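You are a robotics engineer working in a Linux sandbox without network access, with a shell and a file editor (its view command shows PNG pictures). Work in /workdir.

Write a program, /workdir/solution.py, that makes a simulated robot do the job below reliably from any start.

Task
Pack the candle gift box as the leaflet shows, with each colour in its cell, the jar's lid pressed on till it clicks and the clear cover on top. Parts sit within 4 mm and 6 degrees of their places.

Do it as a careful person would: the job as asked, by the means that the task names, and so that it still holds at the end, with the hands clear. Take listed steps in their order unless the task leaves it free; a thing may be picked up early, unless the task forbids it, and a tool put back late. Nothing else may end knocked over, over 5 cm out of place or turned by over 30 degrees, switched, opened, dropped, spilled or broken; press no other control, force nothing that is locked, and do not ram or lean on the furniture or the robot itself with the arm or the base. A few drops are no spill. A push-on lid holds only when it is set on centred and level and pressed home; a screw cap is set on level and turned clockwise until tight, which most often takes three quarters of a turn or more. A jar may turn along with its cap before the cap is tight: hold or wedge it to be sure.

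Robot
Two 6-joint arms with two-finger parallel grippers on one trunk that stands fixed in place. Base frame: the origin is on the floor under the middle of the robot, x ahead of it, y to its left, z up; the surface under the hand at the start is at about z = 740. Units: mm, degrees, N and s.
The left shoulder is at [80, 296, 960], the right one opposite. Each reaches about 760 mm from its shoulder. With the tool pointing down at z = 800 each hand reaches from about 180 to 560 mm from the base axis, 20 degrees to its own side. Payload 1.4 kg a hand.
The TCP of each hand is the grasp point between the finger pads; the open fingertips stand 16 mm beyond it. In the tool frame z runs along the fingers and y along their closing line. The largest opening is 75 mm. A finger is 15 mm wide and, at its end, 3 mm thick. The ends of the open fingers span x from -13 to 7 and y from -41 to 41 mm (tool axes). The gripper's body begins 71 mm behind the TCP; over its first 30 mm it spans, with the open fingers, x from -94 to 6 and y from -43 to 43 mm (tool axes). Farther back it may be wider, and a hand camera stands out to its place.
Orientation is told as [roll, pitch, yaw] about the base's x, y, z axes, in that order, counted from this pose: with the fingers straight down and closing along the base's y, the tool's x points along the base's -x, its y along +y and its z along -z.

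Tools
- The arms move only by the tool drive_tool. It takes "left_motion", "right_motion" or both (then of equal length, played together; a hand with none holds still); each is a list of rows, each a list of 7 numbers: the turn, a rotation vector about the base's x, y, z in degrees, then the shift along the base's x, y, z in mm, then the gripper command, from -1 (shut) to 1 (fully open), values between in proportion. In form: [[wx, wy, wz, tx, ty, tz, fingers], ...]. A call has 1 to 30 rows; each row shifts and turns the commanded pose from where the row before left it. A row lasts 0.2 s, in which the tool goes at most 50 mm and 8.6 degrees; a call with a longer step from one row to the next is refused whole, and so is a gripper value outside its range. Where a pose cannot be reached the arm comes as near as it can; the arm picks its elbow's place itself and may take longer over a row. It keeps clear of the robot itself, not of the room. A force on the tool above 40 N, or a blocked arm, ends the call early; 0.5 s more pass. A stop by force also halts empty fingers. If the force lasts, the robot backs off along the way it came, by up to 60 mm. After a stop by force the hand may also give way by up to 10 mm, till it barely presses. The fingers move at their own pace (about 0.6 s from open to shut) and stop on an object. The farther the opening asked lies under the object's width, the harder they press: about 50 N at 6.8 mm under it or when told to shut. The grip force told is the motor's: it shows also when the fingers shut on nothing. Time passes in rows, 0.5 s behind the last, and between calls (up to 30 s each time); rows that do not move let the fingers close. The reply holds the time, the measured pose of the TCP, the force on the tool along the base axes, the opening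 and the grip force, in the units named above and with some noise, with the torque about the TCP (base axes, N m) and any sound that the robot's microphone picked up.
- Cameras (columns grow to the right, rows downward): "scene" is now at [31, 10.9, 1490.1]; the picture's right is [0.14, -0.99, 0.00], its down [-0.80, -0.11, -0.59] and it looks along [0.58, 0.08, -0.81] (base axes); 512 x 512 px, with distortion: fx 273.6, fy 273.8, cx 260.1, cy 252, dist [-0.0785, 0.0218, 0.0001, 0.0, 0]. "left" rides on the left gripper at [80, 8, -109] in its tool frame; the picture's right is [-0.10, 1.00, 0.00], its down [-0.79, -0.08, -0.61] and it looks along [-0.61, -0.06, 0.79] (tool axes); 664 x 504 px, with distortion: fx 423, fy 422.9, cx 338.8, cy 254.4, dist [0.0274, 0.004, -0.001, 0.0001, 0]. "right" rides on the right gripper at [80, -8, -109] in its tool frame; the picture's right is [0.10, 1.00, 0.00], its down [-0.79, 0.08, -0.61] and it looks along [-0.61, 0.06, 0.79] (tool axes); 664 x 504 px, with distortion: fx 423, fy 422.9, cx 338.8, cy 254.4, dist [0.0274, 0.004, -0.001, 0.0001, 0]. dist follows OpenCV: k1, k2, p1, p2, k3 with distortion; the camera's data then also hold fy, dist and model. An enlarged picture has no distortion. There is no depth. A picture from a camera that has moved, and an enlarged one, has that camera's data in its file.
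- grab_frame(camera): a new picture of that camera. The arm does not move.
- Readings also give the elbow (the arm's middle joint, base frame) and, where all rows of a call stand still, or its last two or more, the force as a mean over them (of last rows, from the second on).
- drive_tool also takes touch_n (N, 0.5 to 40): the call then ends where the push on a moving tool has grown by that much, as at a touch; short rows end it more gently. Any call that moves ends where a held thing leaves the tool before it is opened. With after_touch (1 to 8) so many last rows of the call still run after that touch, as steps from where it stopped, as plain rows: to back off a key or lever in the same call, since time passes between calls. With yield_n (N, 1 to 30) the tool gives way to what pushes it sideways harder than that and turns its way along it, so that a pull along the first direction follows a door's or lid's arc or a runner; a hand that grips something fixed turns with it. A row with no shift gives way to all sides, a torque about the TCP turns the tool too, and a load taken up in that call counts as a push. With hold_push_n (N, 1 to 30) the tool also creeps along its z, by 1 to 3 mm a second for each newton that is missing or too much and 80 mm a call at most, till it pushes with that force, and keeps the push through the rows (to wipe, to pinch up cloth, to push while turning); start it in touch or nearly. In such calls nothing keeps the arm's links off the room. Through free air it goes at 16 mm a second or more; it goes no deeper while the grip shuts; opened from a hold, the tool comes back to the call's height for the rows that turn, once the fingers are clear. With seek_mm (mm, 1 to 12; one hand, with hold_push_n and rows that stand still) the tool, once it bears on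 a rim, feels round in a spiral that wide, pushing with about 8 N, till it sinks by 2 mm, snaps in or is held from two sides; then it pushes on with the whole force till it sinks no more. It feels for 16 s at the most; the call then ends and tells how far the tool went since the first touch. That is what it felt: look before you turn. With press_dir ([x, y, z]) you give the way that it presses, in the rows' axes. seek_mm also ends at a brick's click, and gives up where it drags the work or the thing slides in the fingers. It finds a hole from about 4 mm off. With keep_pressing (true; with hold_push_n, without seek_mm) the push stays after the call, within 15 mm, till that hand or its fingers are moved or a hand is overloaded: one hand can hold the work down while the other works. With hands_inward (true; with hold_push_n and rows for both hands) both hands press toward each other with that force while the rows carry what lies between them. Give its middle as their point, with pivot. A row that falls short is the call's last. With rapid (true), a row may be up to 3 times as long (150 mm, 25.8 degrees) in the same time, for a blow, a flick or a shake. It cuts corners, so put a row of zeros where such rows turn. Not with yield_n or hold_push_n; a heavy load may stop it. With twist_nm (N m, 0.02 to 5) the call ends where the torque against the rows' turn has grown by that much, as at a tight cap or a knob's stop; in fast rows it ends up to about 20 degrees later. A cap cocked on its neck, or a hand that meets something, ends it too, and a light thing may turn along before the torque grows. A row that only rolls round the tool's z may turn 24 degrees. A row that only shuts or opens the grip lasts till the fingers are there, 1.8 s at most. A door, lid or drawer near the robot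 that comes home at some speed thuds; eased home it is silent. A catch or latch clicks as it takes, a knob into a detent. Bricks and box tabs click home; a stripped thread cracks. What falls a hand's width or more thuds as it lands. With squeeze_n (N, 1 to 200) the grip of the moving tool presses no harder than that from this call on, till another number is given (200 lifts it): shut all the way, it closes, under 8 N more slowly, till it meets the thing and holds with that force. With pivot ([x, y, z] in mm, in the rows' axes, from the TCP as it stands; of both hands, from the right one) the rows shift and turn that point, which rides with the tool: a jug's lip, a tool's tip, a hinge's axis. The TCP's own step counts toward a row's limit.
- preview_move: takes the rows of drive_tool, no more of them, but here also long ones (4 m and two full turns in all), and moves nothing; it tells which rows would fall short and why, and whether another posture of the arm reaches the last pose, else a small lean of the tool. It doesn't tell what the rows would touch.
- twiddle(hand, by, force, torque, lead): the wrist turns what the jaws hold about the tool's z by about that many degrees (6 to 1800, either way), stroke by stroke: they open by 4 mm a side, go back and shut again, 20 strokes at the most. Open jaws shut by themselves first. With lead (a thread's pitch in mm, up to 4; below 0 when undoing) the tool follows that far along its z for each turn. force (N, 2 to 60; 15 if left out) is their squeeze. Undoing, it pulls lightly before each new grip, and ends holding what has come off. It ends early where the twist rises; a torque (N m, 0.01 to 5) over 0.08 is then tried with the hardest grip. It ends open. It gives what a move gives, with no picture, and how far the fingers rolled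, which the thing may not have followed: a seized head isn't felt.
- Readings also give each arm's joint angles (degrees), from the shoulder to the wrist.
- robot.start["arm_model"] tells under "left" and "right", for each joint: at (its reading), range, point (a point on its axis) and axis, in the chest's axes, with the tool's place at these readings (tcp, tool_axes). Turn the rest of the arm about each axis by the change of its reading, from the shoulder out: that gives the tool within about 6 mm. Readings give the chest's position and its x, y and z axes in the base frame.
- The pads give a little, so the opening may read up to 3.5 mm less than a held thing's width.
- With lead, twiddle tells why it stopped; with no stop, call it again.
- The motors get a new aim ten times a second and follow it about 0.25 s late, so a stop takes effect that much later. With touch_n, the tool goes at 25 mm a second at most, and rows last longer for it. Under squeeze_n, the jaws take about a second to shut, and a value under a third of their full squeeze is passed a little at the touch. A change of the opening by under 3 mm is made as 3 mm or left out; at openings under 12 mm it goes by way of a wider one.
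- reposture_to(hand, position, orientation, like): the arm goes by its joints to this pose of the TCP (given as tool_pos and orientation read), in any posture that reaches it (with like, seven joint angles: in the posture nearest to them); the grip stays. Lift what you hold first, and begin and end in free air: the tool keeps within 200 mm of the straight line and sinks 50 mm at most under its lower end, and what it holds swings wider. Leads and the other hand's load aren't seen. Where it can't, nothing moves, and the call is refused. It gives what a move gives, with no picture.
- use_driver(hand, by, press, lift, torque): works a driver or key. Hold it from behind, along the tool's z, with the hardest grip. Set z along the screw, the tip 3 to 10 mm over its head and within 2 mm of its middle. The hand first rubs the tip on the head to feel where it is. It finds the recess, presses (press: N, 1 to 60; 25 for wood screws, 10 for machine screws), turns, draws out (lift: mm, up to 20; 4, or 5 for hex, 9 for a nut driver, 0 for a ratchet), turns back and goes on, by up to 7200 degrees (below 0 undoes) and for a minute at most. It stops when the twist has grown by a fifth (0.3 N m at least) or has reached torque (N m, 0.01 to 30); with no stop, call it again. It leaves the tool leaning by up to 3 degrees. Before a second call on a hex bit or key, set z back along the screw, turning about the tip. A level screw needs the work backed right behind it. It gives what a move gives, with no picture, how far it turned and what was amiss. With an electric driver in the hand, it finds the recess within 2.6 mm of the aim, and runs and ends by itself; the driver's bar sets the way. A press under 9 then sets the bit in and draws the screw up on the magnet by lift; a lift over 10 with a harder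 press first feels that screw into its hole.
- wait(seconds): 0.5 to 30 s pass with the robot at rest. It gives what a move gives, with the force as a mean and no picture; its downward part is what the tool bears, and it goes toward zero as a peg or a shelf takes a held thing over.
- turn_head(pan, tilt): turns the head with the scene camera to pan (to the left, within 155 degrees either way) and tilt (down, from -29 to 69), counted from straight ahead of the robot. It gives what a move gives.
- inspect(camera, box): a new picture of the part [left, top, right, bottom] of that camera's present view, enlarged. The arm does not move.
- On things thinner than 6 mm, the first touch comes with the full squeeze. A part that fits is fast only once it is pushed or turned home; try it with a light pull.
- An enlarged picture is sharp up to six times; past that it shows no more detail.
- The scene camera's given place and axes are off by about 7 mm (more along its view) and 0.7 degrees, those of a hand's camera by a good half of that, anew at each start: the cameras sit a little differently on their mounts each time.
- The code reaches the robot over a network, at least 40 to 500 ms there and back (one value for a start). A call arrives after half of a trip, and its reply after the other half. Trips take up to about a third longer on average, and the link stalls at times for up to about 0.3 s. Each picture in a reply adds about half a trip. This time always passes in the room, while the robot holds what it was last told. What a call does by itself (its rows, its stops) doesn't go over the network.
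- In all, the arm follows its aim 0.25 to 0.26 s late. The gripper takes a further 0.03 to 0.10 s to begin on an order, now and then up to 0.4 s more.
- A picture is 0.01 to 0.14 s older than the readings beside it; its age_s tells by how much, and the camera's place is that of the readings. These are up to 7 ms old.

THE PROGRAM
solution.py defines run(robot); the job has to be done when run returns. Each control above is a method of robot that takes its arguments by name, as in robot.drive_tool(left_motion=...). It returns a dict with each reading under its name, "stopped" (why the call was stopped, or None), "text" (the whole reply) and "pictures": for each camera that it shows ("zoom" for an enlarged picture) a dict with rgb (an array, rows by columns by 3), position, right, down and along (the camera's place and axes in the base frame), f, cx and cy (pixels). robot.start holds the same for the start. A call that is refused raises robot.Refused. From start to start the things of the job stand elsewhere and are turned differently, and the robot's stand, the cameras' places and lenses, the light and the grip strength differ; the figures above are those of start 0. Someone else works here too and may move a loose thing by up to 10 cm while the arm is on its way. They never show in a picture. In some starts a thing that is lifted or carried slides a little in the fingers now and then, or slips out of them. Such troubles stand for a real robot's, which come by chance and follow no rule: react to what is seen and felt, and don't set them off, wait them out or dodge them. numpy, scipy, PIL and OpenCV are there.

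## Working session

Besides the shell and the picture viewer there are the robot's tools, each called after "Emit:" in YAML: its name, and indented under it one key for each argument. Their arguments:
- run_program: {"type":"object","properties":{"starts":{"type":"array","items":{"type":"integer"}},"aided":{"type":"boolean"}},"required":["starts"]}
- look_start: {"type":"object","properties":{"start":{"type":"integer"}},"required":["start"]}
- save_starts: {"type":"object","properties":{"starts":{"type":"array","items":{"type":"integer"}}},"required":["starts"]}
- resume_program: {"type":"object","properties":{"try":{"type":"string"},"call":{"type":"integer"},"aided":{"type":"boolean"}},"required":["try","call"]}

Start 0 reads:
clock: 0.0
left_tool_pos: [355.6, 237.3, 965.9]
left_orientation: [-0.3, 0.3, -0.1]
left_contact_force: [-0.3, 1.2, -0.3]
left_wrist_torque: [0.02, -0.01, -0.02]
left_grip_width: 74.9
left_gripper_force: 0.0
left_joint angles: [10.3, 16.3, 0.0, 89.1, 74.8, 89.6, 10.2]
left_elbow: [152.9, 283.0, 1213.0]
right_tool_pos: [280.9, -432.0, 1010.3]
right_orientation: [-0.3, 1.0, -0.6]
right_contact_force: [-0.4, 0.0, -0.4]
right_wrist_torque: [-0.01, 0.02, -0.04]
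right_grip_width: 74.9
right_gripper_force: 0.1
right_joint angles: [-26.2, 6.2, 0.0, 91.3, 83.3, 90.7, -25.5]
right_elbow: [104.0, -321.1, 1221.9]
chest position: [-0.1, -0.1, 960.0]
chest axes: [[1.0, 0.0, 0.0], [0.0, 1.0, 0.0], [0.0, 0.0, 1.0]]
head pan, tilt: [8.0, 54.1]
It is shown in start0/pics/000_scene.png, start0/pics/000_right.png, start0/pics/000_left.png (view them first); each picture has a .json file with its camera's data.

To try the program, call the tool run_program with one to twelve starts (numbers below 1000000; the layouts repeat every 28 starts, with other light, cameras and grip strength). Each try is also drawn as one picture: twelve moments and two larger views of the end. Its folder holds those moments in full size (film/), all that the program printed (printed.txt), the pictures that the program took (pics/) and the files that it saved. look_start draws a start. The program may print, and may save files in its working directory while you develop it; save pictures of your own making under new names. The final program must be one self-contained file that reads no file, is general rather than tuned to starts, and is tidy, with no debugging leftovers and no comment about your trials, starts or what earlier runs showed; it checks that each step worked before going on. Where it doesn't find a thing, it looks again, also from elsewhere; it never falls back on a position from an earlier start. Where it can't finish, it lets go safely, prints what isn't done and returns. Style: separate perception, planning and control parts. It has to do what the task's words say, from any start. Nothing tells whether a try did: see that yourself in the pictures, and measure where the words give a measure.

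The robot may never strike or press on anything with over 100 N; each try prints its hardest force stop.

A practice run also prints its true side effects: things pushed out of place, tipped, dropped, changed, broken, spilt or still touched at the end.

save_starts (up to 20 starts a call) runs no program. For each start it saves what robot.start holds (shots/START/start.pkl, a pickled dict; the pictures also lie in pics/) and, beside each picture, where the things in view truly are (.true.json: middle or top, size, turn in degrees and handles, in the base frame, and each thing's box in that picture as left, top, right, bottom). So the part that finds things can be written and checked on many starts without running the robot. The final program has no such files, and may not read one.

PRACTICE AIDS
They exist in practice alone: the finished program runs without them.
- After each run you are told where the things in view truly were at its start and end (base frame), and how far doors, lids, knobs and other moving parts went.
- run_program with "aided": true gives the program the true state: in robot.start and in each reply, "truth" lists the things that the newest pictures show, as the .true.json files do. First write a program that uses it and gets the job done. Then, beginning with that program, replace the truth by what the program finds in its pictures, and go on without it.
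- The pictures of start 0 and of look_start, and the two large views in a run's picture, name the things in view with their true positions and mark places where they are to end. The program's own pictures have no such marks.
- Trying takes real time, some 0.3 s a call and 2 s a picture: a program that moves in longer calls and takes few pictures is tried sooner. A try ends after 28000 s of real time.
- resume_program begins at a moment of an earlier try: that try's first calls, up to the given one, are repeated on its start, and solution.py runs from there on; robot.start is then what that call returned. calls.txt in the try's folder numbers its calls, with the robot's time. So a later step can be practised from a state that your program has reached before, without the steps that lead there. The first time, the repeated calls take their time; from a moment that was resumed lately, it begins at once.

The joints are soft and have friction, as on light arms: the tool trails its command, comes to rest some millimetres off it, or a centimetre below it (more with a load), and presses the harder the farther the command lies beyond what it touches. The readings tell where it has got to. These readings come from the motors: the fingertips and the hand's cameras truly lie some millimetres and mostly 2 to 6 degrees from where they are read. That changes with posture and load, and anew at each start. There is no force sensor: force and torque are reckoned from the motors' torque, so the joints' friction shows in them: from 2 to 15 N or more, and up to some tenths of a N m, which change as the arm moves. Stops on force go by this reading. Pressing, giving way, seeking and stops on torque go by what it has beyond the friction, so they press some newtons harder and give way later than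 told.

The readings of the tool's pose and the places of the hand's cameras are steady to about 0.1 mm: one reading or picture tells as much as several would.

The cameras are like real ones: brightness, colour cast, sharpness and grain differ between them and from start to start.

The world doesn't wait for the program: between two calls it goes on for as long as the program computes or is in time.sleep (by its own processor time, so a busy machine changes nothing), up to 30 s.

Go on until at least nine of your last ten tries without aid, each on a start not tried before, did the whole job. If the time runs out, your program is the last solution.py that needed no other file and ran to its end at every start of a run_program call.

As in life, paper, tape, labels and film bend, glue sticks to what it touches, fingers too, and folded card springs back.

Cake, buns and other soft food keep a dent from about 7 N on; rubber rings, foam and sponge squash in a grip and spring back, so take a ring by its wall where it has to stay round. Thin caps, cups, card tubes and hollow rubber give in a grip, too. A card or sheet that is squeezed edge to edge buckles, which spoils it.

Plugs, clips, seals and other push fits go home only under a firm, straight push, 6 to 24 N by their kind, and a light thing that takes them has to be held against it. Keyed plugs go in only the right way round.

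```bash
cd /workdir; ls -laR . | head -50; cat start0/pics/*.json; nproc; free -g; python3 -V
```

```text
.:
total 16
drwxr-xr-x  4 agent agent 4096 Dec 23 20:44 .
drwxr-xr-x 22 root  root  4096 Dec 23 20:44 ..
drwxr-xr-x  2 agent agent 4096 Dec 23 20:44 pics
drwxr-xr-x  3 agent agent 4096 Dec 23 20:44 start0

./pics:
total 8
drwxr-xr-x 2 agent agent 4096 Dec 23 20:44 .
drwxr-xr-x 4 agent agent 4096 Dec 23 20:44 ..

./start0:
total 12
drwxr-xr-x 3 agent agent 4096 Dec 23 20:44 .
drwxr-xr-x 4 agent agent 4096 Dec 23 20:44 ..
drwxr-xr-x 2 agent agent 4096 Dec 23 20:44 pics

./start0/pics:
total 1244
drwxr-xr-x 2 agent agent   4096 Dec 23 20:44 .
drwxr-xr-x 3 agent agent   4096 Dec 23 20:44 ..
-rw-r--r-- 1 agent agent    272 Jan  1  1970 000_left.json
-rw-r--r-- 1 agent agent 425852 Jan  1  1970 000_left.png
-rw-r--r-- 1 agent agent    273 Jan  1  1970 000_right.json
-rw-r--r-- 1 agent agent 485148 Jan  1  1970 000_right.png
-rw-r--r-- 1 agent agent    267 Jan  1  1970 000_scene.json
-rw-r--r-- 1 agent agent 338799 Jan  1  1970 000_scene.png
{"position": [275.9, 245.2, 1075.8], "right": [0.0998, 0.995, -0.0071], "down": [0.7895, -0.0749, 0.6092], "along": [0.6055, -0.0664, -0.793], "f": 423.0, "cx": 338.8, "cy": 254.4, "fy": 422.9, "dist": [0.0274, 0.004, -0.001, 0.0001, 0], "model": "radial", "age_s": 0.091}{"position": [202.8, -437.5, 1121.1], "right": [-0.0864, 0.9963, -0.0039], "down": [0.7979, 0.0716, 0.5985], "along": [0.5966, 0.0487, -0.801], "f": 423.0, "cx": 338.8, "cy": 254.4, "fy": 422.9, "dist": [0.0274, 0.004, -0.001, 0.0001, 0], "model": "radial", "age_s": 0.102}{"position": [31.0, 10.9, 1490.1], "right": [0.1394, -0.9902, 0.0], "down": [-0.8021, -0.1129, -0.5865], "along": [0.5808, 0.0817, -0.81], "f": 273.6, "cx": 260.1, "cy": 252.0, "fy": 273.8, "dist": [-0.0785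, 0.0218, 0.0001, 0.0, 0], "model": "radial", "age_s": 0.076}2
               total        used        free      shared  buff/cache   available
Mem:               3           0           3           0           0           3
Swap:              0           0           0
Python 3.13.15
```

View /workdir/start0/pics/000_scene.png

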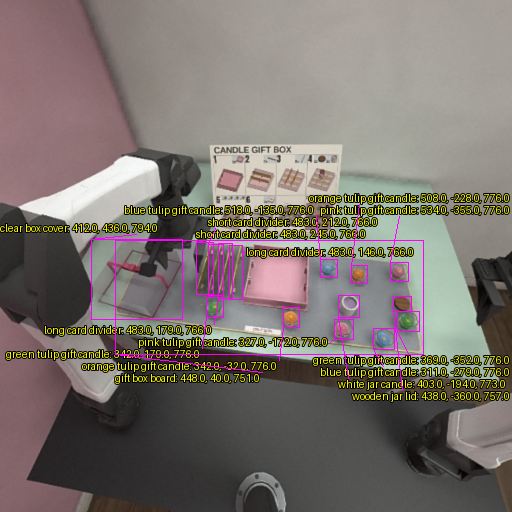

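View /workdir/start0/pics/000_left.png

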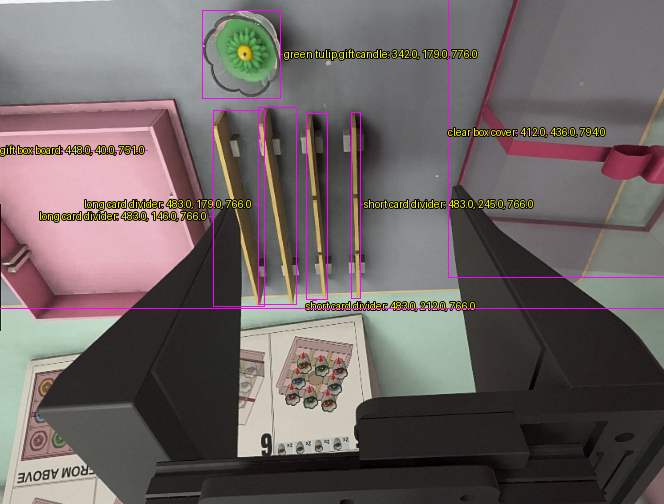

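View /workdir/start0/pics/000_right.png

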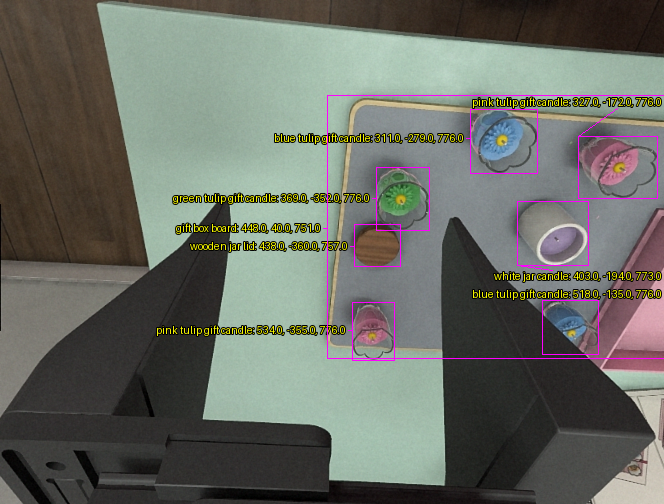

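Emit:
save_starts:
  starts: [0,1,2,3,4,5,6,7,8,9,10,11,12,13,14,15,16,17,18,19]

```text
shots/0: start.pkl, pics/000_scene.true.json, pics/000_right.true.json, pics/000_left.true.json
shots/1: start.pkl, pics/000_scene.true.json, pics/000_right.true.json, pics/000_left.true.json
shots/2: start.pkl, pics/000_scene.true.json, pics/000_right.true.json, pics/000_left.true.json
shots/3: start.pkl, pics/000_scene.true.json, pics/000_right.true.json, pics/000_left.true.json
shots/4: start.pkl, pics/000_scene.true.json, pics/000_right.true.json, pics/000_left.true.json
shots/5: start.pkl, pics/000_scene.true.json, pics/000_right.true.json, pics/000_left.true.json
shots/6: start.pkl, pics/000_scene.true.json, pics/000_right.true.json, pics/000_left.true.json
shots/7: start.pkl, pics/000_scene.true.json, pics/000_right.true.json, pics/000_left.true.json
shots/8: start.pkl, pics/000_scene.true.json, pics/000_right.true.json, pics/000_left.true.json
shots/9: start.pkl, pics/000_scene.true.json, pics/000_right.true.json, pics/000_left.true.json
shots/10: start.pkl, pics/000_scene.true.json, pics/000_right.true.json, pics/000_left.true.json
shots/11: start.pkl, pics/000_scene.true.json, pics/000_right.true.json, pics/000_left.true.json
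shots/12: start.pkl, pics/000_scene.true.json, pics/000_right.true.json, pics/000_left.true.json
shots/13: start.pkl, pics/000_scene.true.json, pics/000_right.true.json, pics/000_left.true.json
shots/14: start.pkl, pics/000_scene.true.json, pics/000_right.true.json, pics/000_left.true.json
shots/15: start.pkl, pics/000_scene.true.json, pics/000_right.true.json, pics/000_left.true.json
shots/16: start.pkl, pics/000_scene.true.json, pics/000_right.true.json, pics/000_left.true.json
shots/17: start.pkl, pics/000_scene.true.json, pics/000_right.true.json, pics/000_left.true.json
shots/18: start.pkl, pics/000_scene.true.json, pics/000_right.true.json, pics/000_left.true.json
shots/19: start.pkl, pics/000_scene.true.json, pics/000_right.true.json, pics/000_left.true.json
```

```bash
cd /workdir; ls -R shots/0; cat shots/0/pics/*scene*.true.json | python3 -m json.tool | head -400
```

```text
shots/0:
pics
start.pkl

shots/0/pics:
000_left.json
000_left.png
000_left.true.json
000_right.json
000_right.png
000_right.true.json
000_scene.json
000_scene.png
000_scene.true.json
{
    "time_s": 0.0,
    "things": [
        {
            "name": "short card divider",
            "centre": [
                483.0,
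                245.0,
                766.0
            ],
            "size": [
                172.0,
                3.0,
                34.0
            ],
            "yaw": 0.0,
            "tilt": 0,
            "foot_top_z": [
                749.0,
                783.0
            ],
            "box": [
                196,
                242,
                213,
                294
            ]
        },
        {
            "name": "short card divider",
            "centre": [
                483.0,
                212.0,
                766.0
            ],
            "size": [
                172.0,
                3.0,
                34.0
            ],
            "yaw": 0.0,
            "tilt": 0,
            "foot_top_z": [
                749.0,
                783.0
            ],
            "box": [
                208,
                244,
                223,
                295
            ]
        },
        {
            "name": "long card divider",
            "centre": [
                483.0,
                179.0,
                766.0
            ],
            "size": [
                184.0,
                3.0,
                34.0
            ],
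            "yaw": 0.0,
            "tilt": 180,
            "foot_top_z": [
                749.0,
                783.0
            ],
            "box": [
                218,
                243,
                232,
                298
            ]
        },
        {
            "name": "long card divider",
            "centre": [
                483.0,
                146.0,
                766.0
            ],
            "size": [
                184.0,
                3.0,
                34.0
            ],
            "yaw": 0.0,
            "tilt": 180,
            "foot_top_z": [
                749.0,
                783.0
            ],
            "box": [
                229,
                245,
                242,
                299
            ]
        },
        {
            "name": "pink tulip gift candle",
            "centre": [
                534.0,
                -355.0,
                776.0
            ],
            "size": [
                44.0,
                44.0,
                54.0
            ],
            "yaw": 131.0,
            "tilt": 0,
            "foot_top_z": [
                749.0,
                803.0
            ],
            "box": [
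                390,
                262,
                408,
                281
            ]
        },
        {
            "name": "pink tulip gift candle",
            "centre": [
                327.0,
                -172.0,
                776.0
            ],
            "size": [
                44.0,
                44.0,
                54.0
            ],
            "yaw": 146.0,
            "tilt": 0,
            "foot_top_z": [
                749.0,
                803.0
            ],
            "box": [
                334,
                319,
                353,
                339
            ]
        },
        {
            "name": "green tulip gift candle",
            "centre": [
                342.0,
                179.0,
                776.0
            ],
            "size": [
                44.0,
                44.0,
                54.0
            ],
            "yaw": -109.0,
            "tilt": 0,
            "foot_top_z": [
                749.0,
                803.0
            ],
            "box": [
                206,
                297,
                223,
                317
            ]
        },
        {
            "name": "green tulip gift candle",
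            "centre": [
                369.0,
                -352.0,
                776.0
            ],
            "size": [
                44.0,
                44.0,
                54.0
            ],
            "yaw": 131.0,
            "tilt": 0,
            "foot_top_z": [
                749.0,
                803.0
            ],
            "box": [
                397,
                311,
                419,
                331
            ]
        },
        {
            "name": "orange tulip gift candle",
            "centre": [
                508.0,
                -228.0,
                776.0
            ],
            "size": [
                44.0,
                44.0,
                54.0
            ],
            "yaw": -141.0,
            "tilt": 0,
            "foot_top_z": [
                749.0,
                803.0
            ],
            "box": [
                351,
                265,
                367,
                283
            ]
        },
        {
            "name": "orange tulip gift candle",
            "centre": [
                342.0,
                -32.0,
                776.0
            ],
            "size": [
                44.0,
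                44.0,
                54.0
            ],
            "yaw": 176.0,
            "tilt": 0,
            "foot_top_z": [
                749.0,
                803.0
            ],
            "box": [
                283,
                307,
                299,
                327
            ]
        },
        {
            "name": "blue tulip gift candle",
            "centre": [
                311.0,
                -279.0,
                776.0
            ],
            "size": [
                44.0,
                44.0,
                54.0
            ],
            "yaw": 117.0,
            "tilt": 0,
            "foot_top_z": [
                749.0,
                803.0
            ],
            "box": [
                373,
                328,
                394,
                349
            ]
        },
        {
            "name": "blue tulip gift candle",
            "centre": [
                518.0,
                -135.0,
                776.0
            ],
            "size": [
                44.0,
                44.0,
                54.0
            ],
            "yaw": -90.0,
            "tilt": 0,
            "foot_top_z": [
                749.0,
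                803.0
            ],
            "box": [
                320,
                259,
                337,
                277
            ]
        },
        {
            "name": "white jar candle",
            "centre": [
                403.0,
                -194.0,
                773.0
            ],
            "size": [
                46.0,
                46.0,
                48.0
            ],
            "yaw": -4.0,
            "tilt": 0,
            "foot_top_z": [
                749.0,
                797.0
            ],
            "box": [
                338,
                295,
                359,
                317
            ]
        },
        {
            "name": "clear box cover",
            "centre": [
                412.0,
                436.0,
                794.0
            ],
            "size": [
                188.0,
                200.0,
                90.0
            ],
            "yaw": 82.0,
            "tilt": 0,
            "foot_top_z": [
                749.0,
                839.0
            ],
            "handles": [
                [
                    412.0,
                    436.0,
                    830.0
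                ]
            ],
            "box": [
                91,
                239,
                182,
                319
            ]
        },
        {
            "name": "wooden jar lid",
            "centre": [
                438.0,
                -360.0,
                757.0
            ],
            "size": [
                46.0,
                46.0,
                16.0
            ],
            "yaw": 90.0,
            "tilt": 0,
            "foot_top_z": [
                749.0,
                765.0
            ],
            "box": [
                393,
                296,
                411,
                311
            ]
        },
        {
            "name": "gift box board",
            "centre": [
                448.0,
                40.0,
                751.0
            ],
            "size": [
                880.0,
                300.0,
                22.0
            ],
            "yaw": -90.0,
            "tilt": 0,
            "foot_top_z": [
```

```bash
cd /workdir; python3 - <<'E'
import json,pickle
for s in range(20):
    d=json.load(open(f'shots/{s}/pics/000_scene.true.json'))
    print('---',s, [k for k in d if k!='things'])
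    if s<4:
      for t in d['things']:
        print({k:v for k,v in t.items() if k!='box'})
    else:
      for t in d['things']:
        if 'tulip' not in t['name']: print(t['name'],t['centre'],t['size'],t['yaw'],t['tilt'])
st=pickle.load(open('shots/0/start.pkl','rb'))
for k,v in st.items():
    if k!='pictures': print(k,v)
print({k:{a:b for a,b in v.items() if a!='rgb'} for k,v in st['pictures'].items()})
E
```

```text
--- 0 ['time_s']
{'name': 'short card divider', 'centre': [483.0, 245.0, 766.0], 'size': [172.0, 3.0, 34.0], 'yaw': 0.0, 'tilt': 0, 'foot_top_z': [749.0, 783.0]}
{'name': 'short card divider', 'centre': [483.0, 212.0, 766.0], 'size': [172.0, 3.0, 34.0], 'yaw': 0.0, 'tilt': 0, 'foot_top_z': [749.0, 783.0]}
{'name': 'long card divider', 'centre': [483.0, 179.0, 766.0], 'size': [184.0, 3.0, 34.0], 'yaw': 0.0, 'tilt': 180, 'foot_top_z': [749.0, 783.0]}
{'name': 'long card divider', 'centre': [483.0, 146.0, 766.0], 'size': [184.0, 3.0, 34.0], 'yaw': 0.0, 'tilt': 180, 'foot_top_z': [749.0, 783.0]}
{'name': 'pink tulip gift candle', 'centre': [534.0, -355.0, 776.0], 'size': [44.0, 44.0, 54.0], 'yaw': 131.0, 'tilt': 0, 'foot_top_z': [749.0, 803.0]}
{'name': 'pink tulip gift candle', 'centre': [327.0, -172.0, 776.0], 'size': [44.0, 44.0, 54.0], 'yaw': 146.0, 'tilt': 0, 'foot_top_z': [749.0, 803.0]}
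{'name': 'green tulip gift candle', 'centre': [342.0, 179.0, 776.0], 'size': [44.0, 44.0, 54.0], 'yaw': -109.0, 'tilt': 0, 'foot_top_z': [749.0, 803.0]}
{'name': 'green tulip gift candle', 'centre': [369.0, -352.0, 776.0], 'size': [44.0, 44.0, 54.0], 'yaw': 131.0, 'tilt': 0, 'foot_top_z': [749.0, 803.0]}
{'name': 'orange tulip gift candle', 'centre': [508.0, -228.0, 776.0], 'size': [44.0, 44.0, 54.0], 'yaw': -141.0, 'tilt': 0, 'foot_top_z': [749.0, 803.0]}
{'name': 'orange tulip gift candle', 'centre': [342.0, -32.0, 776.0], 'size': [44.0, 44.0, 54.0], 'yaw': 176.0, 'tilt': 0, 'foot_top_z': [749.0, 803.0]}
{'name': 'blue tulip gift candle', 'centre': [311.0, -279.0, 776.0], 'size': [44.0, 44.0, 54.0], 'yaw': 117.0, 'tilt': 0, 'foot_top_z': [749.0, 803.0]}
{'name': 'blue tulip gift candle', 'centre': [518.0, -135.0, 776.0], 'size': [44.0, 44.0, 54.0], 'yaw': -90.0, 'tilt': 0, 'foot_top_z': [749.0, 803.0]}
{'name': 'white jar candle', 'centre': [403.0, -194.0, 773.0], 'size': [46.0, 46.0, 48.0], 'yaw': -4.0, 'tilt': 0, 'foot_top_z': [749.0, 797.0]}
{'name': 'clear box cover', 'centre': [412.0, 436.0, 794.0], 'size': [188.0, 200.0, 90.0], 'yaw': 82.0, 'tilt': 0, 'foot_top_z': [749.0, 839.0], 'handles': [[412.0, 436.0, 830.0]]}
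{'name': 'wooden jar lid', 'centre': [438.0, -360.0, 757.0], 'size': [46.0, 46.0, 16.0], 'yaw': 90.0, 'tilt': 0, 'foot_top_z': [749.0, 765.0]}
{'name': 'gift box board', 'centre': [448.0, 40.0, 751.0], 'size': [880.0, 300.0, 22.0], 'yaw': -90.0, 'tilt': 0, 'foot_top_z': [740.0, 762.0]}
--- 1 ['time_s']
{'name': 'short card divider', 'centre': [433.0, 195.0, 766.0], 'size': [172.0, 3.0, 34.0], 'yaw': 0.0, 'tilt': 0, 'foot_top_z': [749.0, 783.0]}
{'name': 'short card divider', 'centre': [433.0, 162.0, 766.0], 'size': [172.0, 3.0, 34.0], 'yaw': 0.0, 'tilt': 0, 'foot_top_z': [749.0, 783.0]}
{'name': 'long card divider', 'centre': [433.0, 129.0, 766.0], 'size': [184.0, 3.0, 34.0], 'yaw': 0.0, 'tilt': 180, 'foot_top_z': [749.0, 783.0]}
{'name': 'long card divider', 'centre': [433.0, 96.0, 766.0], 'size': [184.0, 3.0, 34.0], 'yaw': 0.0, 'tilt': 180, 'foot_top_z': [749.0, 783.0]}
{'name': 'pink tulip gift candle', 'centre': [251.0, 1.0, 776.0], 'size': [44.0, 44.0, 54.0], 'yaw': -148.0, 'tilt': 0, 'foot_top_z': [749.0, 803.0]}
{'name': 'pink tulip gift candle', 'centre': [506.0, -496.0, 760.0], 'size': [44.0, 44.0, 54.0], 'yaw': 28.0, 'tilt': 84, 'foot_top_z': [735.0, 785.0]}
{'name': 'green tulip gift candle', 'centre': [292.0, -128.0, 776.0], 'size': [44.0, 44.0, 54.0], 'yaw': 105.0, 'tilt': 0, 'foot_top_z': [749.0, 803.0]}
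{'name': 'green tulip gift candle', 'centre': [509.0, -432.0, 776.0], 'size': [44.0, 44.0, 54.0], 'yaw': 4.0, 'tilt': 0, 'foot_top_z': [749.0, 803.0]}
{'name': 'orange tulip gift candle', 'centre': [464.0, -249.0, 776.0], 'size': [44.0, 44.0, 54.0], 'yaw': -155.0, 'tilt': 0, 'foot_top_z': [749.0, 803.0]}
{'name': 'orange tulip gift candle', 'centre': [288.0, -231.0, 776.0], 'size': [44.0, 44.0, 54.0], 'yaw': 127.0, 'tilt': 0, 'foot_top_z': [749.0, 803.0]}
{'name': 'blue tulip gift candle', 'centre': [377.0, -273.0, 776.0], 'size': [44.0, 44.0, 54.0], 'yaw': 9.0, 'tilt': 0, 'foot_top_z': [749.0, 803.0]}
{'name': 'blue tulip gift candle', 'centre': [468.0, -185.0, 776.0], 'size': [44.0, 44.0, 54.0], 'yaw': -90.0, 'tilt': 0, 'foot_top_z': [749.0, 803.0]}
{'name': 'white jar candle', 'centre': [383.0, -189.0, 773.0], 'size': [46.0, 46.0, 48.0], 'yaw': 10.0, 'tilt': 0, 'foot_top_z': [749.0, 797.0]}
{'name': 'clear box cover', 'centre': [509.0, 395.0, 792.0], 'size': [188.0, 200.0, 90.0], 'yaw': -165.0, 'tilt': 3, 'foot_top_z': [740.0, 844.0], 'handles': [[510.0, 396.0, 828.0]]}
{'name': 'wooden jar lid', 'centre': [304.0, -455.0, 755.0], 'size': [46.0, 46.0, 16.0], 'yaw': 17.0, 'tilt': 29, 'foot_top_z': [734.0, 777.0]}
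{'name': 'gift box board', 'centre': [398.0, -10.0, 751.0], 'size': [880.0, 300.0, 22.0], 'yaw': -90.0, 'tilt': 0, 'foot_top_z': [740.0, 762.0]}
--- 2 ['time_s']
{'name': 'short card divider', 'centre': [483.0, 245.0, 766.0], 'size': [172.0, 3.0, 34.0], 'yaw': 0.0, 'tilt': 0, 'foot_top_z': [749.0, 783.0]}
{'name': 'short card divider', 'centre': [483.0, 212.0, 766.0], 'size': [172.0, 3.0, 34.0], 'yaw': 0.0, 'tilt': 0, 'foot_top_z': [749.0, 783.0]}
{'name': 'long card divider', 'centre': [483.0, 179.0, 766.0], 'size': [184.0, 3.0, 34.0], 'yaw': 0.0, 'tilt': 180, 'foot_top_z': [749.0, 783.0]}
{'name': 'long card divider', 'centre': [483.0, 146.0, 766.0], 'size': [184.0, 3.0, 34.0], 'yaw': 0.0, 'tilt': 180, 'foot_top_z': [749.0, 783.0]}
{'name': 'pink tulip gift candle', 'centre': [431.0, -330.0, 776.0], 'size': [44.0, 44.0, 54.0], 'yaw': -10.0, 'tilt': 0, 'foot_top_z': [749.0, 803.0]}
{'name': 'pink tulip gift candle', 'centre': [457.0, -141.0, 776.0], 'size': [44.0, 44.0, 54.0], 'yaw': -91.0, 'tilt': 0, 'foot_top_z': [749.0, 803.0]}
{'name': 'green tulip gift candle', 'centre': [352.0, -342.0, 776.0], 'size': [44.0, 44.0, 54.0], 'yaw': 102.0, 'tilt': 0, 'foot_top_z': [749.0, 803.0]}
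{'name': 'green tulip gift candle', 'centre': [427.0, -247.0, 776.0], 'size': [44.0, 44.0, 54.0], 'yaw': -156.0, 'tilt': 0, 'foot_top_z': [749.0, 803.0]}
{'name': 'orange tulip gift candle', 'centre': [391.0, -466.0, 759.0], 'size': [44.0, 44.0, 54.0], 'yaw': -170.0, 'tilt': 84, 'foot_top_z': [726.0, 793.0]}
{'name': 'orange tulip gift candle', 'centre': [319.0, -253.0, 776.0], 'size': [44.0, 44.0, 54.0], 'yaw': 56.0, 'tilt': 0, 'foot_top_z': [749.0, 803.0]}
{'name': 'blue tulip gift candle', 'centre': [330.0, 25.0, 776.0], 'size': [44.0, 44.0, 54.0], 'yaw': -115.0, 'tilt': 0, 'foot_top_z': [749.0, 803.0]}
{'name': 'blue tulip gift candle', 'centre': [518.0, -135.0, 776.0], 'size': [44.0, 44.0, 54.0], 'yaw': -90.0, 'tilt': 0, 'foot_top_z': [749.0, 803.0]}
{'name': 'white jar candle', 'centre': [281.0, -70.0, 769.0], 'size': [46.0, 46.0, 48.0], 'yaw': -126.0, 'tilt': 17, 'foot_top_z': [737.0, 801.0]}
{'name': 'clear box cover', 'centre': [408.0, 401.0, 794.0], 'size': [188.0, 200.0, 90.0], 'yaw': 67.0, 'tilt': 0, 'foot_top_z': [749.0, 839.0], 'handles': [[408.0, 401.0, 830.0]]}
{'name': 'wooden jar lid', 'centre': [478.0, -411.0, 754.0], 'size': [46.0, 46.0, 16.0], 'yaw': 153.0, 'tilt': 20, 'foot_top_z': [735.0, 772.0]}
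{'name': 'gift box board', 'centre': [448.0, 40.0, 751.0], 'size': [880.0, 300.0, 22.0], 'yaw': -90.0, 'tilt': 0, 'foot_top_z': [740.0, 762.0]}
--- 3 ['time_s']
{'name': 'short card divider', 'centre': [483.0, 195.0, 766.0], 'size': [172.0, 3.0, 34.0], 'yaw': 0.0, 'tilt': 0, 'foot_top_z': [749.0, 783.0]}
{'name': 'short card divider', 'centre': [483.0, 162.0, 766.0], 'size': [172.0, 3.0, 34.0], 'yaw': 0.0, 'tilt': 0, 'foot_top_z': [749.0, 783.0]}
{'name': 'long card divider', 'centre': [483.0, 129.0, 766.0], 'size': [184.0, 3.0, 34.0], 'yaw': 0.0, 'tilt': 180, 'foot_top_z': [749.0, 783.0]}
{'name': 'long card divider', 'centre': [483.0, 96.0, 766.0], 'size': [184.0, 3.0, 34.0], 'yaw': 0.0, 'tilt': 180, 'foot_top_z': [749.0, 783.0]}
{'name': 'pink tulip gift candle', 'centre': [410.0, -185.0, 776.0], 'size': [44.0, 44.0, 54.0], 'yaw': -39.0, 'tilt': 0, 'foot_top_z': [749.0, 803.0]}
{'name': 'pink tulip gift candle', 'centre': [275.0, -100.0, 767.0], 'size': [44.0, 44.0, 54.0], 'yaw': -166.0, 'tilt': 0, 'foot_top_z': [740.0, 794.0]}
{'name': 'green tulip gift candle', 'centre': [280.0, -199.0, 767.0], 'size': [44.0, 44.0, 54.0], 'yaw': -152.0, 'tilt': 0, 'foot_top_z': [740.0, 794.0]}
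{'name': 'green tulip gift candle', 'centre': [349.0, -277.0, 776.0], 'size': [44.0, 44.0, 54.0], 'yaw': 22.0, 'tilt': 0, 'foot_top_z': [749.0, 803.0]}
{'name': 'orange tulip gift candle', 'centre': [456.0, -418.0, 776.0], 'size': [44.0, 44.0, 54.0], 'yaw': -90.0, 'tilt': 0, 'foot_top_z': [749.0, 803.0]}
{'name': 'orange tulip gift candle', 'centre': [381.0, -438.0, 776.0], 'size': [44.0, 44.0, 54.0], 'yaw': -56.0, 'tilt': 0, 'foot_top_z': [749.0, 803.0]}
{'name': 'blue tulip gift candle', 'centre': [277.0, -398.0, 767.0], 'size': [44.0, 44.0, 54.0], 'yaw': -153.0, 'tilt': 0, 'foot_top_z': [740.0, 794.0]}
{'name': 'blue tulip gift candle', 'centre': [514.0, -305.0, 776.0], 'size': [44.0, 44.0, 54.0], 'yaw': 112.0, 'tilt': 0, 'foot_top_z': [749.0, 803.0]}
{'name': 'white jar candle', 'centre': [438.0, -261.0, 773.0], 'size': [46.0, 46.0, 48.0], 'yaw': -90.0, 'tilt': 0, 'foot_top_z': [749.0, 797.0]}
{'name': 'clear box cover', 'centre': [481.0, 360.0, 794.0], 'size': [188.0, 200.0, 90.0], 'yaw': 157.0, 'tilt': 0, 'foot_top_z': [749.0, 839.0], 'handles': [[481.0, 360.0, 830.0]]}
{'name': 'wooden jar lid', 'centre': [542.0, -413.0, 757.0], 'size': [46.0, 46.0, 16.0], 'yaw': 131.0, 'tilt': 0, 'foot_top_z': [749.0, 765.0]}
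--- 4 ['time_s']
short card divider [433.0, 195.0, 766.0] [172.0, 3.0, 34.0] 0.0 0
short card divider [433.0, 162.0, 766.0] [172.0, 3.0, 34.0] 0.0 0
long card divider [433.0, 129.0, 766.0] [184.0, 3.0, 34.0] 0.0 180
long card divider [433.0, 96.0, 766.0] [184.0, 3.0, 34.0] 0.0 180
white jar candle [223.0, -230.0, 768.0] [46.0, 46.0, 48.0] 127.0 13
clear box cover [361.0, 372.0, 794.0] [188.0, 200.0, 90.0] 90.0 0
wooden jar lid [379.0, -264.0, 757.0] [46.0, 46.0, 16.0] -82.0 0
shallow pink gift box [433.0, -35.0, 768.0] [192.0, 204.0, 39.0] -90.0 0
--- 5 ['time_s']
short card divider [433.0, 295.0, 766.0] [172.0, 3.0, 34.0] 0.0 0
short card divider [433.0, 262.0, 766.0] [172.0, 3.0, 34.0] 0.0 0
long card divider [433.0, 229.0, 766.0] [184.0, 3.0, 34.0] 0.0 180
long card divider [433.0, 196.0, 766.0] [184.0, 3.0, 34.0] 0.0 180
white jar candle [460.0, -115.0, 773.0] [46.0, 46.0, 48.0] -62.0 0
clear box cover [358.0, 432.0, 794.0] [188.0, 200.0, 90.0] 169.0 0
wooden jar lid [229.0, -202.0, 749.0] [46.0, 46.0, 16.0] 112.0 5
gift box board [398.0, 90.0, 751.0] [880.0, 300.0, 22.0] -90.0 0
--- 6 ['time_s']
short card divider [533.0, 345.0, 766.0] [172.0, 3.0, 34.0] 0.0 0
short card divider [533.0, 312.0, 766.0] [172.0, 3.0, 34.0] 0.0 0
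long card divider [533.0, 279.0, 766.0] [184.0, 3.0, 34.0] 0.0 180
long card divider [533.0, 246.0, 766.0] [184.0, 3.0, 34.0] 0.0 180
white jar candle [488.0, -111.0, 773.0] [46.0, 46.0, 48.0] -90.0 0
clear box cover [543.0, 498.0, 794.0] [188.0, 200.0, 90.0] -123.0 0
wooden jar lid [568.0, -266.0, 757.0] [46.0, 46.0, 16.0] 107.0 0
shallow pink gift box [533.0, 115.0, 768.0] [192.0, 204.0, 39.0] -90.0 0
gift box board [498.0, 140.0, 751.0] [880.0, 300.0, 22.0] -90.0 0
--- 7 ['time_s']
short card divider [533.0, 195.0, 766.0] [172.0, 3.0, 34.0] 0.0 0
short card divider [533.0, 162.0, 766.0] [172.0, 3.0, 34.0] 0.0 0
long card divider [533.0, 129.0, 766.0] [184.0, 3.0, 34.0] 0.0 180
long card divider [533.0, 96.0, 766.0] [184.0, 3.0, 34.0] 0.0 180
white jar candle [369.0, -165.0, 773.0] [46.0, 46.0, 48.0] -21.0 0
clear box cover [573.0, 318.0, 794.0] [188.0, 200.0, 90.0] -179.0 0
shallow pink gift box [533.0, -35.0, 768.0] [192.0, 204.0, 39.0] -90.0 0
gift box board [498.0, -10.0, 751.0] [880.0, 300.0, 22.0] -90.0 0
--- 8 ['time_s']
short card divider [533.0, 295.0, 766.0] [172.0, 3.0, 34.0] 0.0 0
short card divider [533.0, 262.0, 766.0] [172.0, 3.0, 34.0] 0.0 0
long card divider [533.0, 229.0, 766.0] [184.0, 3.0, 34.0] 0.0 180
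long card divider [533.0, 196.0, 766.0] [184.0, 3.0, 34.0] 0.0 180
white jar candle [488.0, -161.0, 773.0] [46.0, 46.0, 48.0] -90.0 0
clear box cover [482.0, 501.0, 794.0] [188.0, 200.0, 90.0] -115.0 0
wooden jar lid [493.0, -80.0, 757.0] [46.0, 46.0, 16.0] 44.0 0
--- 9 ['time_s']
short card divider [483.0, 295.0, 766.0] [172.0, 3.0, 34.0] 0.0 0
short card divider [483.0, 262.0, 766.0] [172.0, 3.0, 34.0] 0.0 0
long card divider [483.0, 229.0, 766.0] [184.0, 3.0, 34.0] 0.0 180
long card divider [483.0, 196.0, 766.0] [184.0, 3.0, 34.0] 0.0 180
white jar candle [492.0, -221.0, 773.0] [46.0, 46.0, 48.0] -102.0 0
clear box cover [507.0, 513.0, 792.0] [188.0, 200.0, 90.0] -92.0 3
wooden jar lid [287.0, -62.0, 753.0] [46.0, 46.0, 16.0] -94.0 20
--- 10 ['time_s']
short card divider [483.0, 245.0, 766.0] [172.0, 3.0, 34.0] 0.0 0
short card divider [483.0, 212.0, 766.0] [172.0, 3.0, 34.0] 0.0 0
long card divider [483.0, 179.0, 766.0] [184.0, 3.0, 34.0] 0.0 180
long card divider [483.0, 146.0, 766.0] [184.0, 3.0, 34.0] 0.0 180
white jar candle [519.0, -202.0, 773.0] [46.0, 46.0, 48.0] -39.0 0
clear box cover [419.0, 445.0, 794.0] [188.0, 200.0, 90.0] 144.0 0
wooden jar lid [482.0, -355.0, 757.0] [46.0, 46.0, 16.0] 49.0 0
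shallow pink gift box [483.0, 15.0, 768.0] [192.0, 204.0, 39.0] -90.0 0
--- 11 ['time_s']
short card divider [533.0, 295.0, 766.0] [172.0, 3.0, 34.0] 0.0 0
short card divider [533.0, 262.0, 766.0] [172.0, 3.0, 34.0] 0.0 0
long card divider [533.0, 229.0, 766.0] [184.0, 3.0, 34.0] 0.0 180
white jar candle [473.0, -141.0, 773.0] [46.0, 46.0, 48.0] 149.0 0
clear box cover [542.0, 453.0, 794.0] [188.0, 200.0, 90.0] 60.0 0
wooden jar lid [657.0, -273.0, 754.0] [46.0, 46.0, 16.0] 47.0 22
gift box board [498.0, 90.0, 751.0] [880.0, 300.0, 22.0] -90.0 0
shallow pink gift box [533.0, 65.0, 768.0] [192.0, 204.0, 39.0] -90.0 0
--- 12 ['time_s']
short card divider [533.0, 195.0, 766.0] [172.0, 3.0, 34.0] 0.0 0
short card divider [533.0, 162.0, 766.0] [172.0, 3.0, 34.0] 0.0 0
long card divider [533.0, 129.0, 766.0] [184.0, 3.0, 34.0] 0.0 180
long card divider [533.0, 96.0, 766.0] [184.0, 3.0, 34.0] 0.0 180
white jar candle [508.0, -261.0, 773.0] [46.0, 46.0, 48.0] 41.0 0
clear box cover [440.0, 353.0, 794.0] [188.0, 200.0, 90.0] -29.0 0
shallow pink gift box [533.0, -35.0, 768.0] [192.0, 204.0, 39.0] -90.0 0
gift box board [498.0, -10.0, 751.0] [880.0, 300.0, 22.0] -90.0 0
--- 13 ['time_s']
short card divider [483.0, 345.0, 766.0] [172.0, 3.0, 34.0] 0.0 0
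short card divider [483.0, 312.0, 766.0] [172.0, 3.0, 34.0] 0.0 0
long card divider [483.0, 279.0, 766.0] [184.0, 3.0, 34.0] 0.0 180
long card divider [483.0, 246.0, 766.0] [184.0, 3.0, 34.0] 0.0 180
white jar candle [315.0, -239.0, 773.0] [46.0, 46.0, 48.0] -102.0 0
clear box cover [416.0, 512.0, 794.0] [188.0, 200.0, 90.0] 136.0 0
wooden jar lid [443.0, -306.0, 755.0] [46.0, 46.0, 16.0] -45.0 26
shallow pink gift box [483.0, 115.0, 768.0] [192.0, 204.0, 39.0] -90.0 0
--- 14 ['time_s']
short card divider [483.0, 145.0, 766.0] [172.0, 3.0, 34.0] 0.0 0
short card divider [483.0, 112.0, 766.0] [172.0, 3.0, 34.0] 0.0 0
long card divider [483.0, 79.0, 766.0] [184.0, 3.0, 34.0] 0.0 180
long card divider [483.0, 46.0, 766.0] [184.0, 3.0, 34.0] 0.0 180
white jar candle [333.0, -54.0, 773.0] [46.0, 46.0, 48.0] 164.0 0
clear box cover [474.0, 352.0, 794.0] [188.0, 200.0, 90.0] -178.0 0
wooden jar lid [512.0, -419.0, 757.0] [46.0, 46.0, 16.0] -67.0 0
shallow pink gift box [483.0, -85.0, 768.0] [192.0, 204.0, 39.0] -90.0 0
gift box board [448.0, -60.0, 751.0] [880.0, 300.0, 22.0] -90.0 0
--- 15 ['time_s']
short card divider [433.0, 145.0, 766.0] [172.0, 3.0, 34.0] 0.0 0
short card divider [433.0, 112.0, 766.0] [172.0, 3.0, 34.0] 0.0 0
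long card divider [433.0, 79.0, 766.0] [184.0, 3.0, 34.0] 0.0 180
long card divider [433.0, 46.0, 766.0] [184.0, 3.0, 34.0] 0.0 180
white jar candle [461.0, -492.0, 773.0] [46.0, 46.0, 48.0] 123.0 0
clear box cover [472.0, 309.0, 794.0] [188.0, 200.0, 90.0] -117.0 0
wooden jar lid [388.0, -492.0, 757.0] [46.0, 46.0, 16.0] 178.0 0
gift box board [398.0, -60.0, 751.0] [880.0, 300.0, 22.0] -90.0 0
--- 16 ['time_s']
short card divider [433.0, 145.0, 766.0] [172.0, 3.0, 34.0] 0.0 0
short card divider [433.0, 112.0, 766.0] [172.0, 3.0, 34.0] 0.0 0
long card divider [433.0, 79.0, 766.0] [184.0, 3.0, 34.0] 0.0 180
long card divider [433.0, 46.0, 766.0] [184.0, 3.0, 34.0] 0.0 180
white jar candle [226.0, -291.0, 768.0] [46.0, 46.0, 48.0] 74.0 14
clear box cover [485.0, 319.0, 793.0] [188.0, 200.0, 90.0] -146.0 4
wooden jar lid [264.0, -159.0, 757.0] [46.0, 46.0, 16.0] -87.0 0
gift box board [398.0, -60.0, 751.0] [880.0, 300.0, 22.0] -90.0 0
--- 17 ['time_s']
short card divider [483.0, 245.0, 766.0] [172.0, 3.0, 34.0] 0.0 0
short card divider [483.0, 212.0, 766.0] [172.0, 3.0, 34.0] 0.0 0
long card divider [483.0, 179.0, 766.0] [184.0, 3.0, 34.0] 0.0 180
long card divider [483.0, 146.0, 766.0] [184.0, 3.0, 34.0] 0.0 180
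white jar candle [272.0, -184.0, 768.0] [46.0, 46.0, 48.0] 116.0 11
clear box cover [531.0, 406.0, 794.0] [188.0, 200.0, 90.0] -27.0 0
wooden jar lid [543.0, -389.0, 757.0] [46.0, 46.0, 16.0] -132.0 0
shallow pink gift box [483.0, 15.0, 768.0] [192.0, 204.0, 39.0] -90.0 0
--- 18 ['time_s']
short card divider [433.0, 345.0, 766.0] [172.0, 3.0, 34.0] 0.0 0
short card divider [433.0, 312.0, 766.0] [172.0, 3.0, 34.0] 0.0 0
long card divider [433.0, 279.0, 766.0] [184.0, 3.0, 34.0] 0.0 180
long card divider [433.0, 246.0, 766.0] [184.0, 3.0, 34.0] 0.0 180
white jar candle [367.0, -134.0, 773.0] [46.0, 46.0, 48.0] -142.0 0
clear box cover [407.0, 497.0, 794.0] [188.0, 200.0, 90.0] -138.0 0
wooden jar lid [547.0, -224.0, 757.0] [46.0, 46.0, 16.0] -38.0 0
shallow pink gift box [433.0, 115.0, 768.0] [192.0, 204.0, 39.0] -90.0 0
--- 19 ['time_s']
short card divider [583.0, 295.0, 766.0] [172.0, 3.0, 34.0] 0.0 0
short card divider [583.0, 262.0, 766.0] [172.0, 3.0, 34.0] 0.0 0
long card divider [583.0, 229.0, 766.0] [184.0, 3.0, 34.0] 0.0 180
long card divider [583.0, 196.0, 766.0] [184.0, 3.0, 34.0] 0.0 180
white jar candle [373.0, -243.0, 768.0] [46.0, 46.0, 48.0] 134.0 13
clear box cover [680.0, 452.0, 792.0] [188.0, 200.0, 90.0] 5.0 3
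wooden jar lid [642.0, -327.0, 757.0] [46.0, 46.0, 16.0] 16.0 0
stopped None
text clock: 0.0
left_tool_pos: [355.6, 237.3, 965.9]
left_orientation: [-0.3, 0.3, -0.1]
left_contact_force: [-0.3, 1.2, -0.3]
left_wrist_torque: [0.02, -0.01, -0.02]
left_grip_width: 74.9
left_gripper_force: 0.0
left_joint angles: [10.3, 16.3, 0.0, 89.1, 74.8, 89.6, 10.2]
left_elbow: [152.9, 283.0, 1213.0]
right_tool_pos: [280.9, -432.0, 1010.3]
right_orientation: [-0.3, 1.0, -0.6]
right_contact_force: [-0.4, 0.0, -0.4]
right_wrist_torque: [-0.01, 0.02, -0.04]
right_grip_width: 74.9
right_gripper_force: 0.1
right_joint angles: [-26.2, 6.2, 0.0, 91.3, 83.3, 90.7, -25.5]
right_elbow: [104.0, -321.1, 1221.9]
chest position: [-0.1, -0.1, 960.0]
chest axes: [[1.0, 0.0, 0.0], [0.0, 1.0, 0.0], [0.0, 0.0, 1.0]]
head pan, tilt: [8.0, 54.1]
clock 0.0
left_tool_pos [355.6, 237.3, 965.9]
left_orientation [-0.3, 0.3, -0.1]
left_contact_force [-0.3, 1.2, -0.3]
left_wrist_torque [0.02, -0.01, -0.02]
left_grip_width 74.9
left_gripper_force 0.0
left_joint angles [10.3, 16.3, 0.0, 89.1, 74.8, 89.6, 10.2]
left_elbow [152.9, 283.0, 1213.0]
right_tool_pos [280.9, -432.0, 1010.3]
right_orientation [-0.3, 1.0, -0.6]
right_contact_force [-0.4, 0.0, -0.4]
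right_wrist_torque [-0.01, 0.02, -0.04]
right_grip_width 74.9
right_gripper_force 0.1
right_joint angles [-26.2, 6.2, 0.0, 91.3, 83.3, 90.7, -25.5]
right_elbow [104.0, -321.1, 1221.9]
chest position [-0.1, -0.1, 960.0]
chest axes [[1.0, 0.0, 0.0], [0.0, 1.0, 0.0], [0.0, 0.0, 1.0]]
head pan, tilt [8.0, 54.1]
arm_model {'left': {'at': [10.3, 16.31, 0.0, 89.15, 74.76, 89.63, 10.16], 'range': [[-148.0, 173.0], [-88.0, 118.0], [0.0, 0.0], [2.0, 175.0], [-88.0, 88.0], [2.0, 178.0], [-118.0, 118.0]], 'point': [[60.0, 300.0, -40.9], [79.7, 296.4, 0.0], [79.7, 296.4, 0.0], [152.6, 283.1, 253.4], [400.7, 238.0, 245.9], [439.3, 231.0, 171.8], [400.2, 237.9, 136.6]], 'axis': [[0.0, 0.0, -1.0], [0.1789, 0.9839, 0.0], [0.0, 0.0, 0.0], [0.1789, 0.9839, 0.0], [0.1789, 0.9839, 0.0], [0.9839, -0.1789, -0.0038], [0.0049, 0.0057, 1.0]], 'slides': [False, False, False, False, False, False, False], 'tcp': [355.6, 237.3, 5.8], 'tool_axes': [[-1.0, 0.0025, 0.0049], [0.0025, 1.0, -0.0057], [-0.0049, -0.0057, -1.0]]}, 'right': {'at': [-26.18, 6.22, 0.0, 91.26, 83.29, 90.65, -25.54], 'range': [[-148.0, 173.0], [-88.0, 118.0], [0.0, 0.0], [2.0, 175.0], [-88.0, 88.0], [2.0, 178.0], [-118.0, 118.0]], 'point': [[60.0, -300.0, -40.9], [78.0, -308.8, 0.0], [78.0, -308.8, 0.0], [103.6, -321.4, 262.4], [328.6, -432.1, 290.0], [363.2, -449.1, 215.5], [327.1, -431.8, 180.8]], 'axis': [[0.0, 0.0, 1.0], [0.4413, 0.8974, 0.0], [0.0, 0.0, 0.0], [0.4413, 0.8974, 0.0], [0.4413, 0.8974, 0.0], [-0.8973, 0.4412, 0.0135], [-0.0171, -0.0043, -0.9998]], 'slides': [False, False, False, False, False, False, False], 'tcp': [280.9, -431.9, 50.5], 'tool_axes': [[-0.9998, 0.0113, 0.0171], [0.0112, 0.9999, -0.0045], [-0.0171, -0.0043, -0.9998]]}}
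{'scene': {'position': array([  31. ,   10.9, 1490.1]), 'right': array([ 0.1394, -0.9902,  0.    ]), 'down': array([-0.8021, -0.1129, -0.5865]), 'along': array([ 0.5808,  0.0817, -0.81  ]), 'f': 273.6, 'cx': 260.1, 'cy': 252.0, 'fy': 273.8, 'dist': array([-0.0785,  0.0218,  0.0001,  0.    ,  0.    ]), 'model': 'radial', 'age_s': 0.076}, 'right': {'position': array([ 202.8, -437.5, 1121.1]), 'right': array([-0.0864,  0.9963, -0.0039]), 'down': array([0.7979, 0.0716, 0.5985]), 'along': array([ 0.5966,  0.0487, -0.801 ]), 'f': 423.0, 'cx': 338.8, 'cy': 254.4, 'fy': 422.9, 'dist': array([ 0.0274,  0.004 , -0.001 ,  0.0001,  0.    ]), 'model': 'radial', 'age_s': 0.102}, 'left': {'position': array([ 275.9,  245.2, 1075.8]), 'right': array([ 0.0998,  0.995 , -0.0071]), 'down': array([ 0.7895, -0.0749,  0.6092]), 'along': array([ 0.6055, -0.0664, -0.793 ]), 'f': 423.0, 'cx': 338.8, 'cy': 254.4, 'fy': 422.9, 'dist': array([ 0.0274,  0.004 , -0.001 ,  0.0001,  0.    ]), 'model': 'radial', 'age_s': 0.091}}
```

```bash
cd /workdir; python3 - <<'E'
from PIL import Image
ims=[Image.open(f'shots/{s}/pics/000_scene.png').crop((40,100,480,400)) for s in range(12)]
W=Image.new('RGB',(440*3,300*4))
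for i,im in enumerate(ims): W.paste(im,((i%3)*440,(i//3)*300))
W.save('/tmp/m.png')
E
```

```text
(no output)
```

View /tmp/m.png

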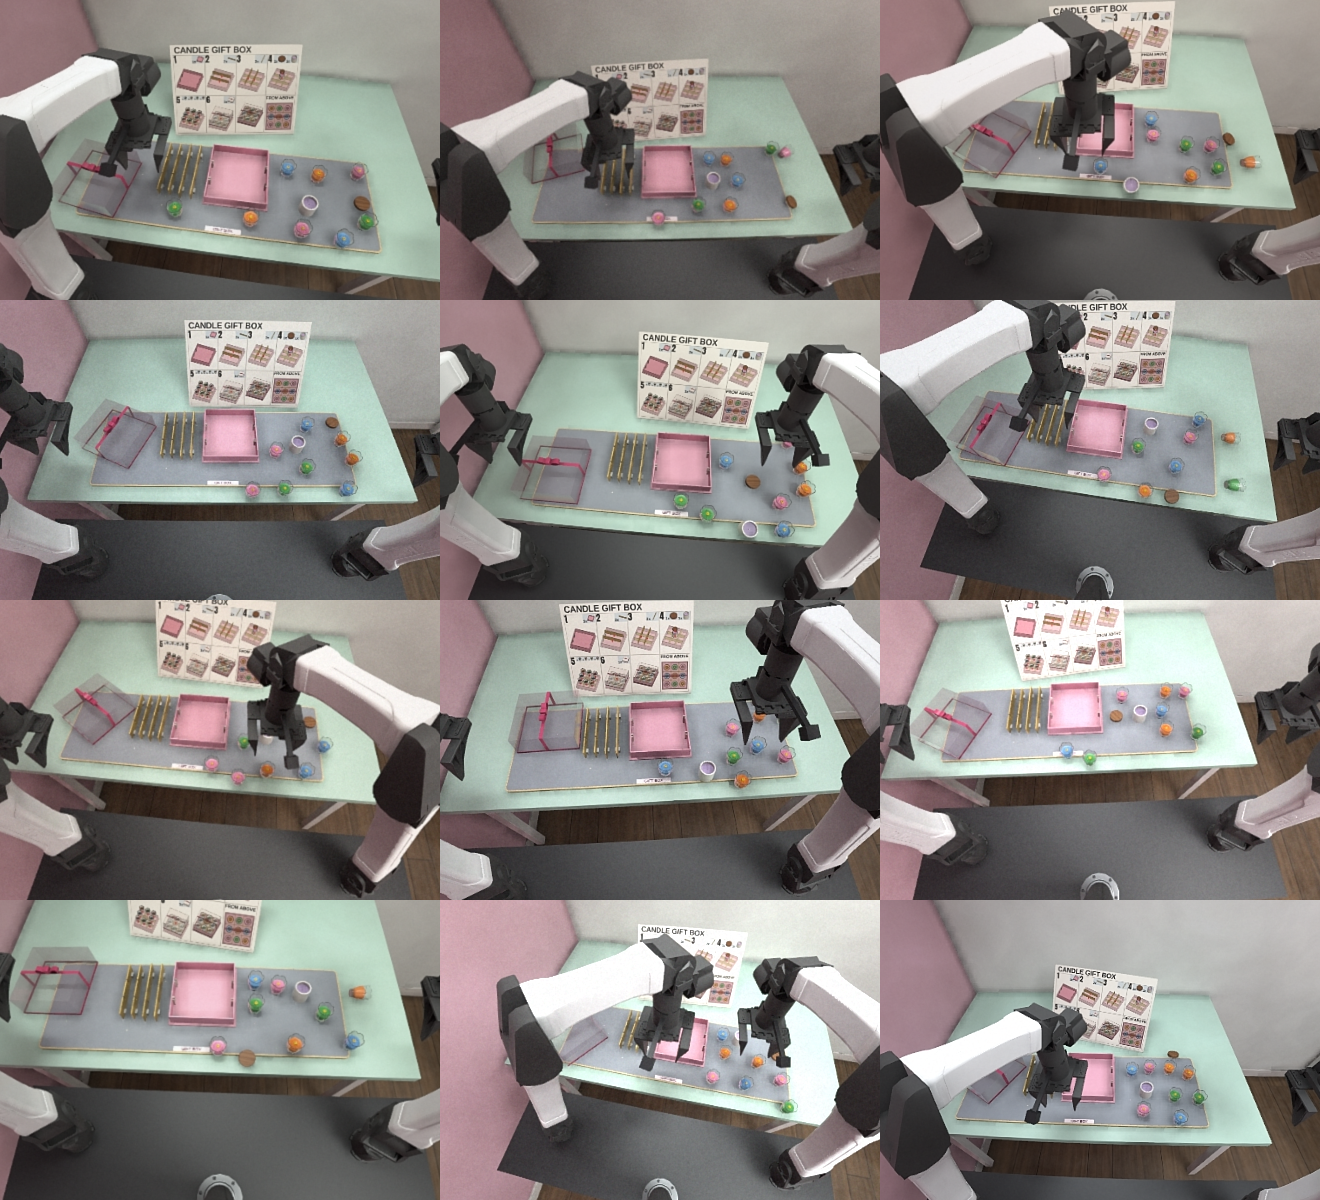

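```bash
cd /workdir; cat > solution.py <<'E'
import numpy as np
from PIL import Image
def run(robot):
    print([a for a in dir(robot) if not a.startswith('_')])
    def z(name,box,cam='scene'):
        r=robot.inspect(camera=cam,box=box)
        p=r['pictures']['zoom']
        print(name,p['rgb'].shape,{k:v for k,v in p.items() if k!='rgb'}, r['clock'] if 'clock' in r else None)
        Image.fromarray(p['rgb']).save(name+'.png')
    z('leaf',[215,112,360,212])
    z('leaf_a',[220,125,295,170])
    z('leaf_b',[280,125,355,170])
    z('leaf_c',[220,160,295,210])
    z('leaf_d',[280,160,355,210])
    z('box',[235,200,310,275])
    z('rack',[180,200,255,275])
    z('cover',[105,190,200,280])
    z('parts',[290,205,410,305])
    r=robot.grab_frame(camera='left'); print(r.keys()); print(r['text'])
    print(robot.start.get('truth'))
E
```

```text
(no output)
```

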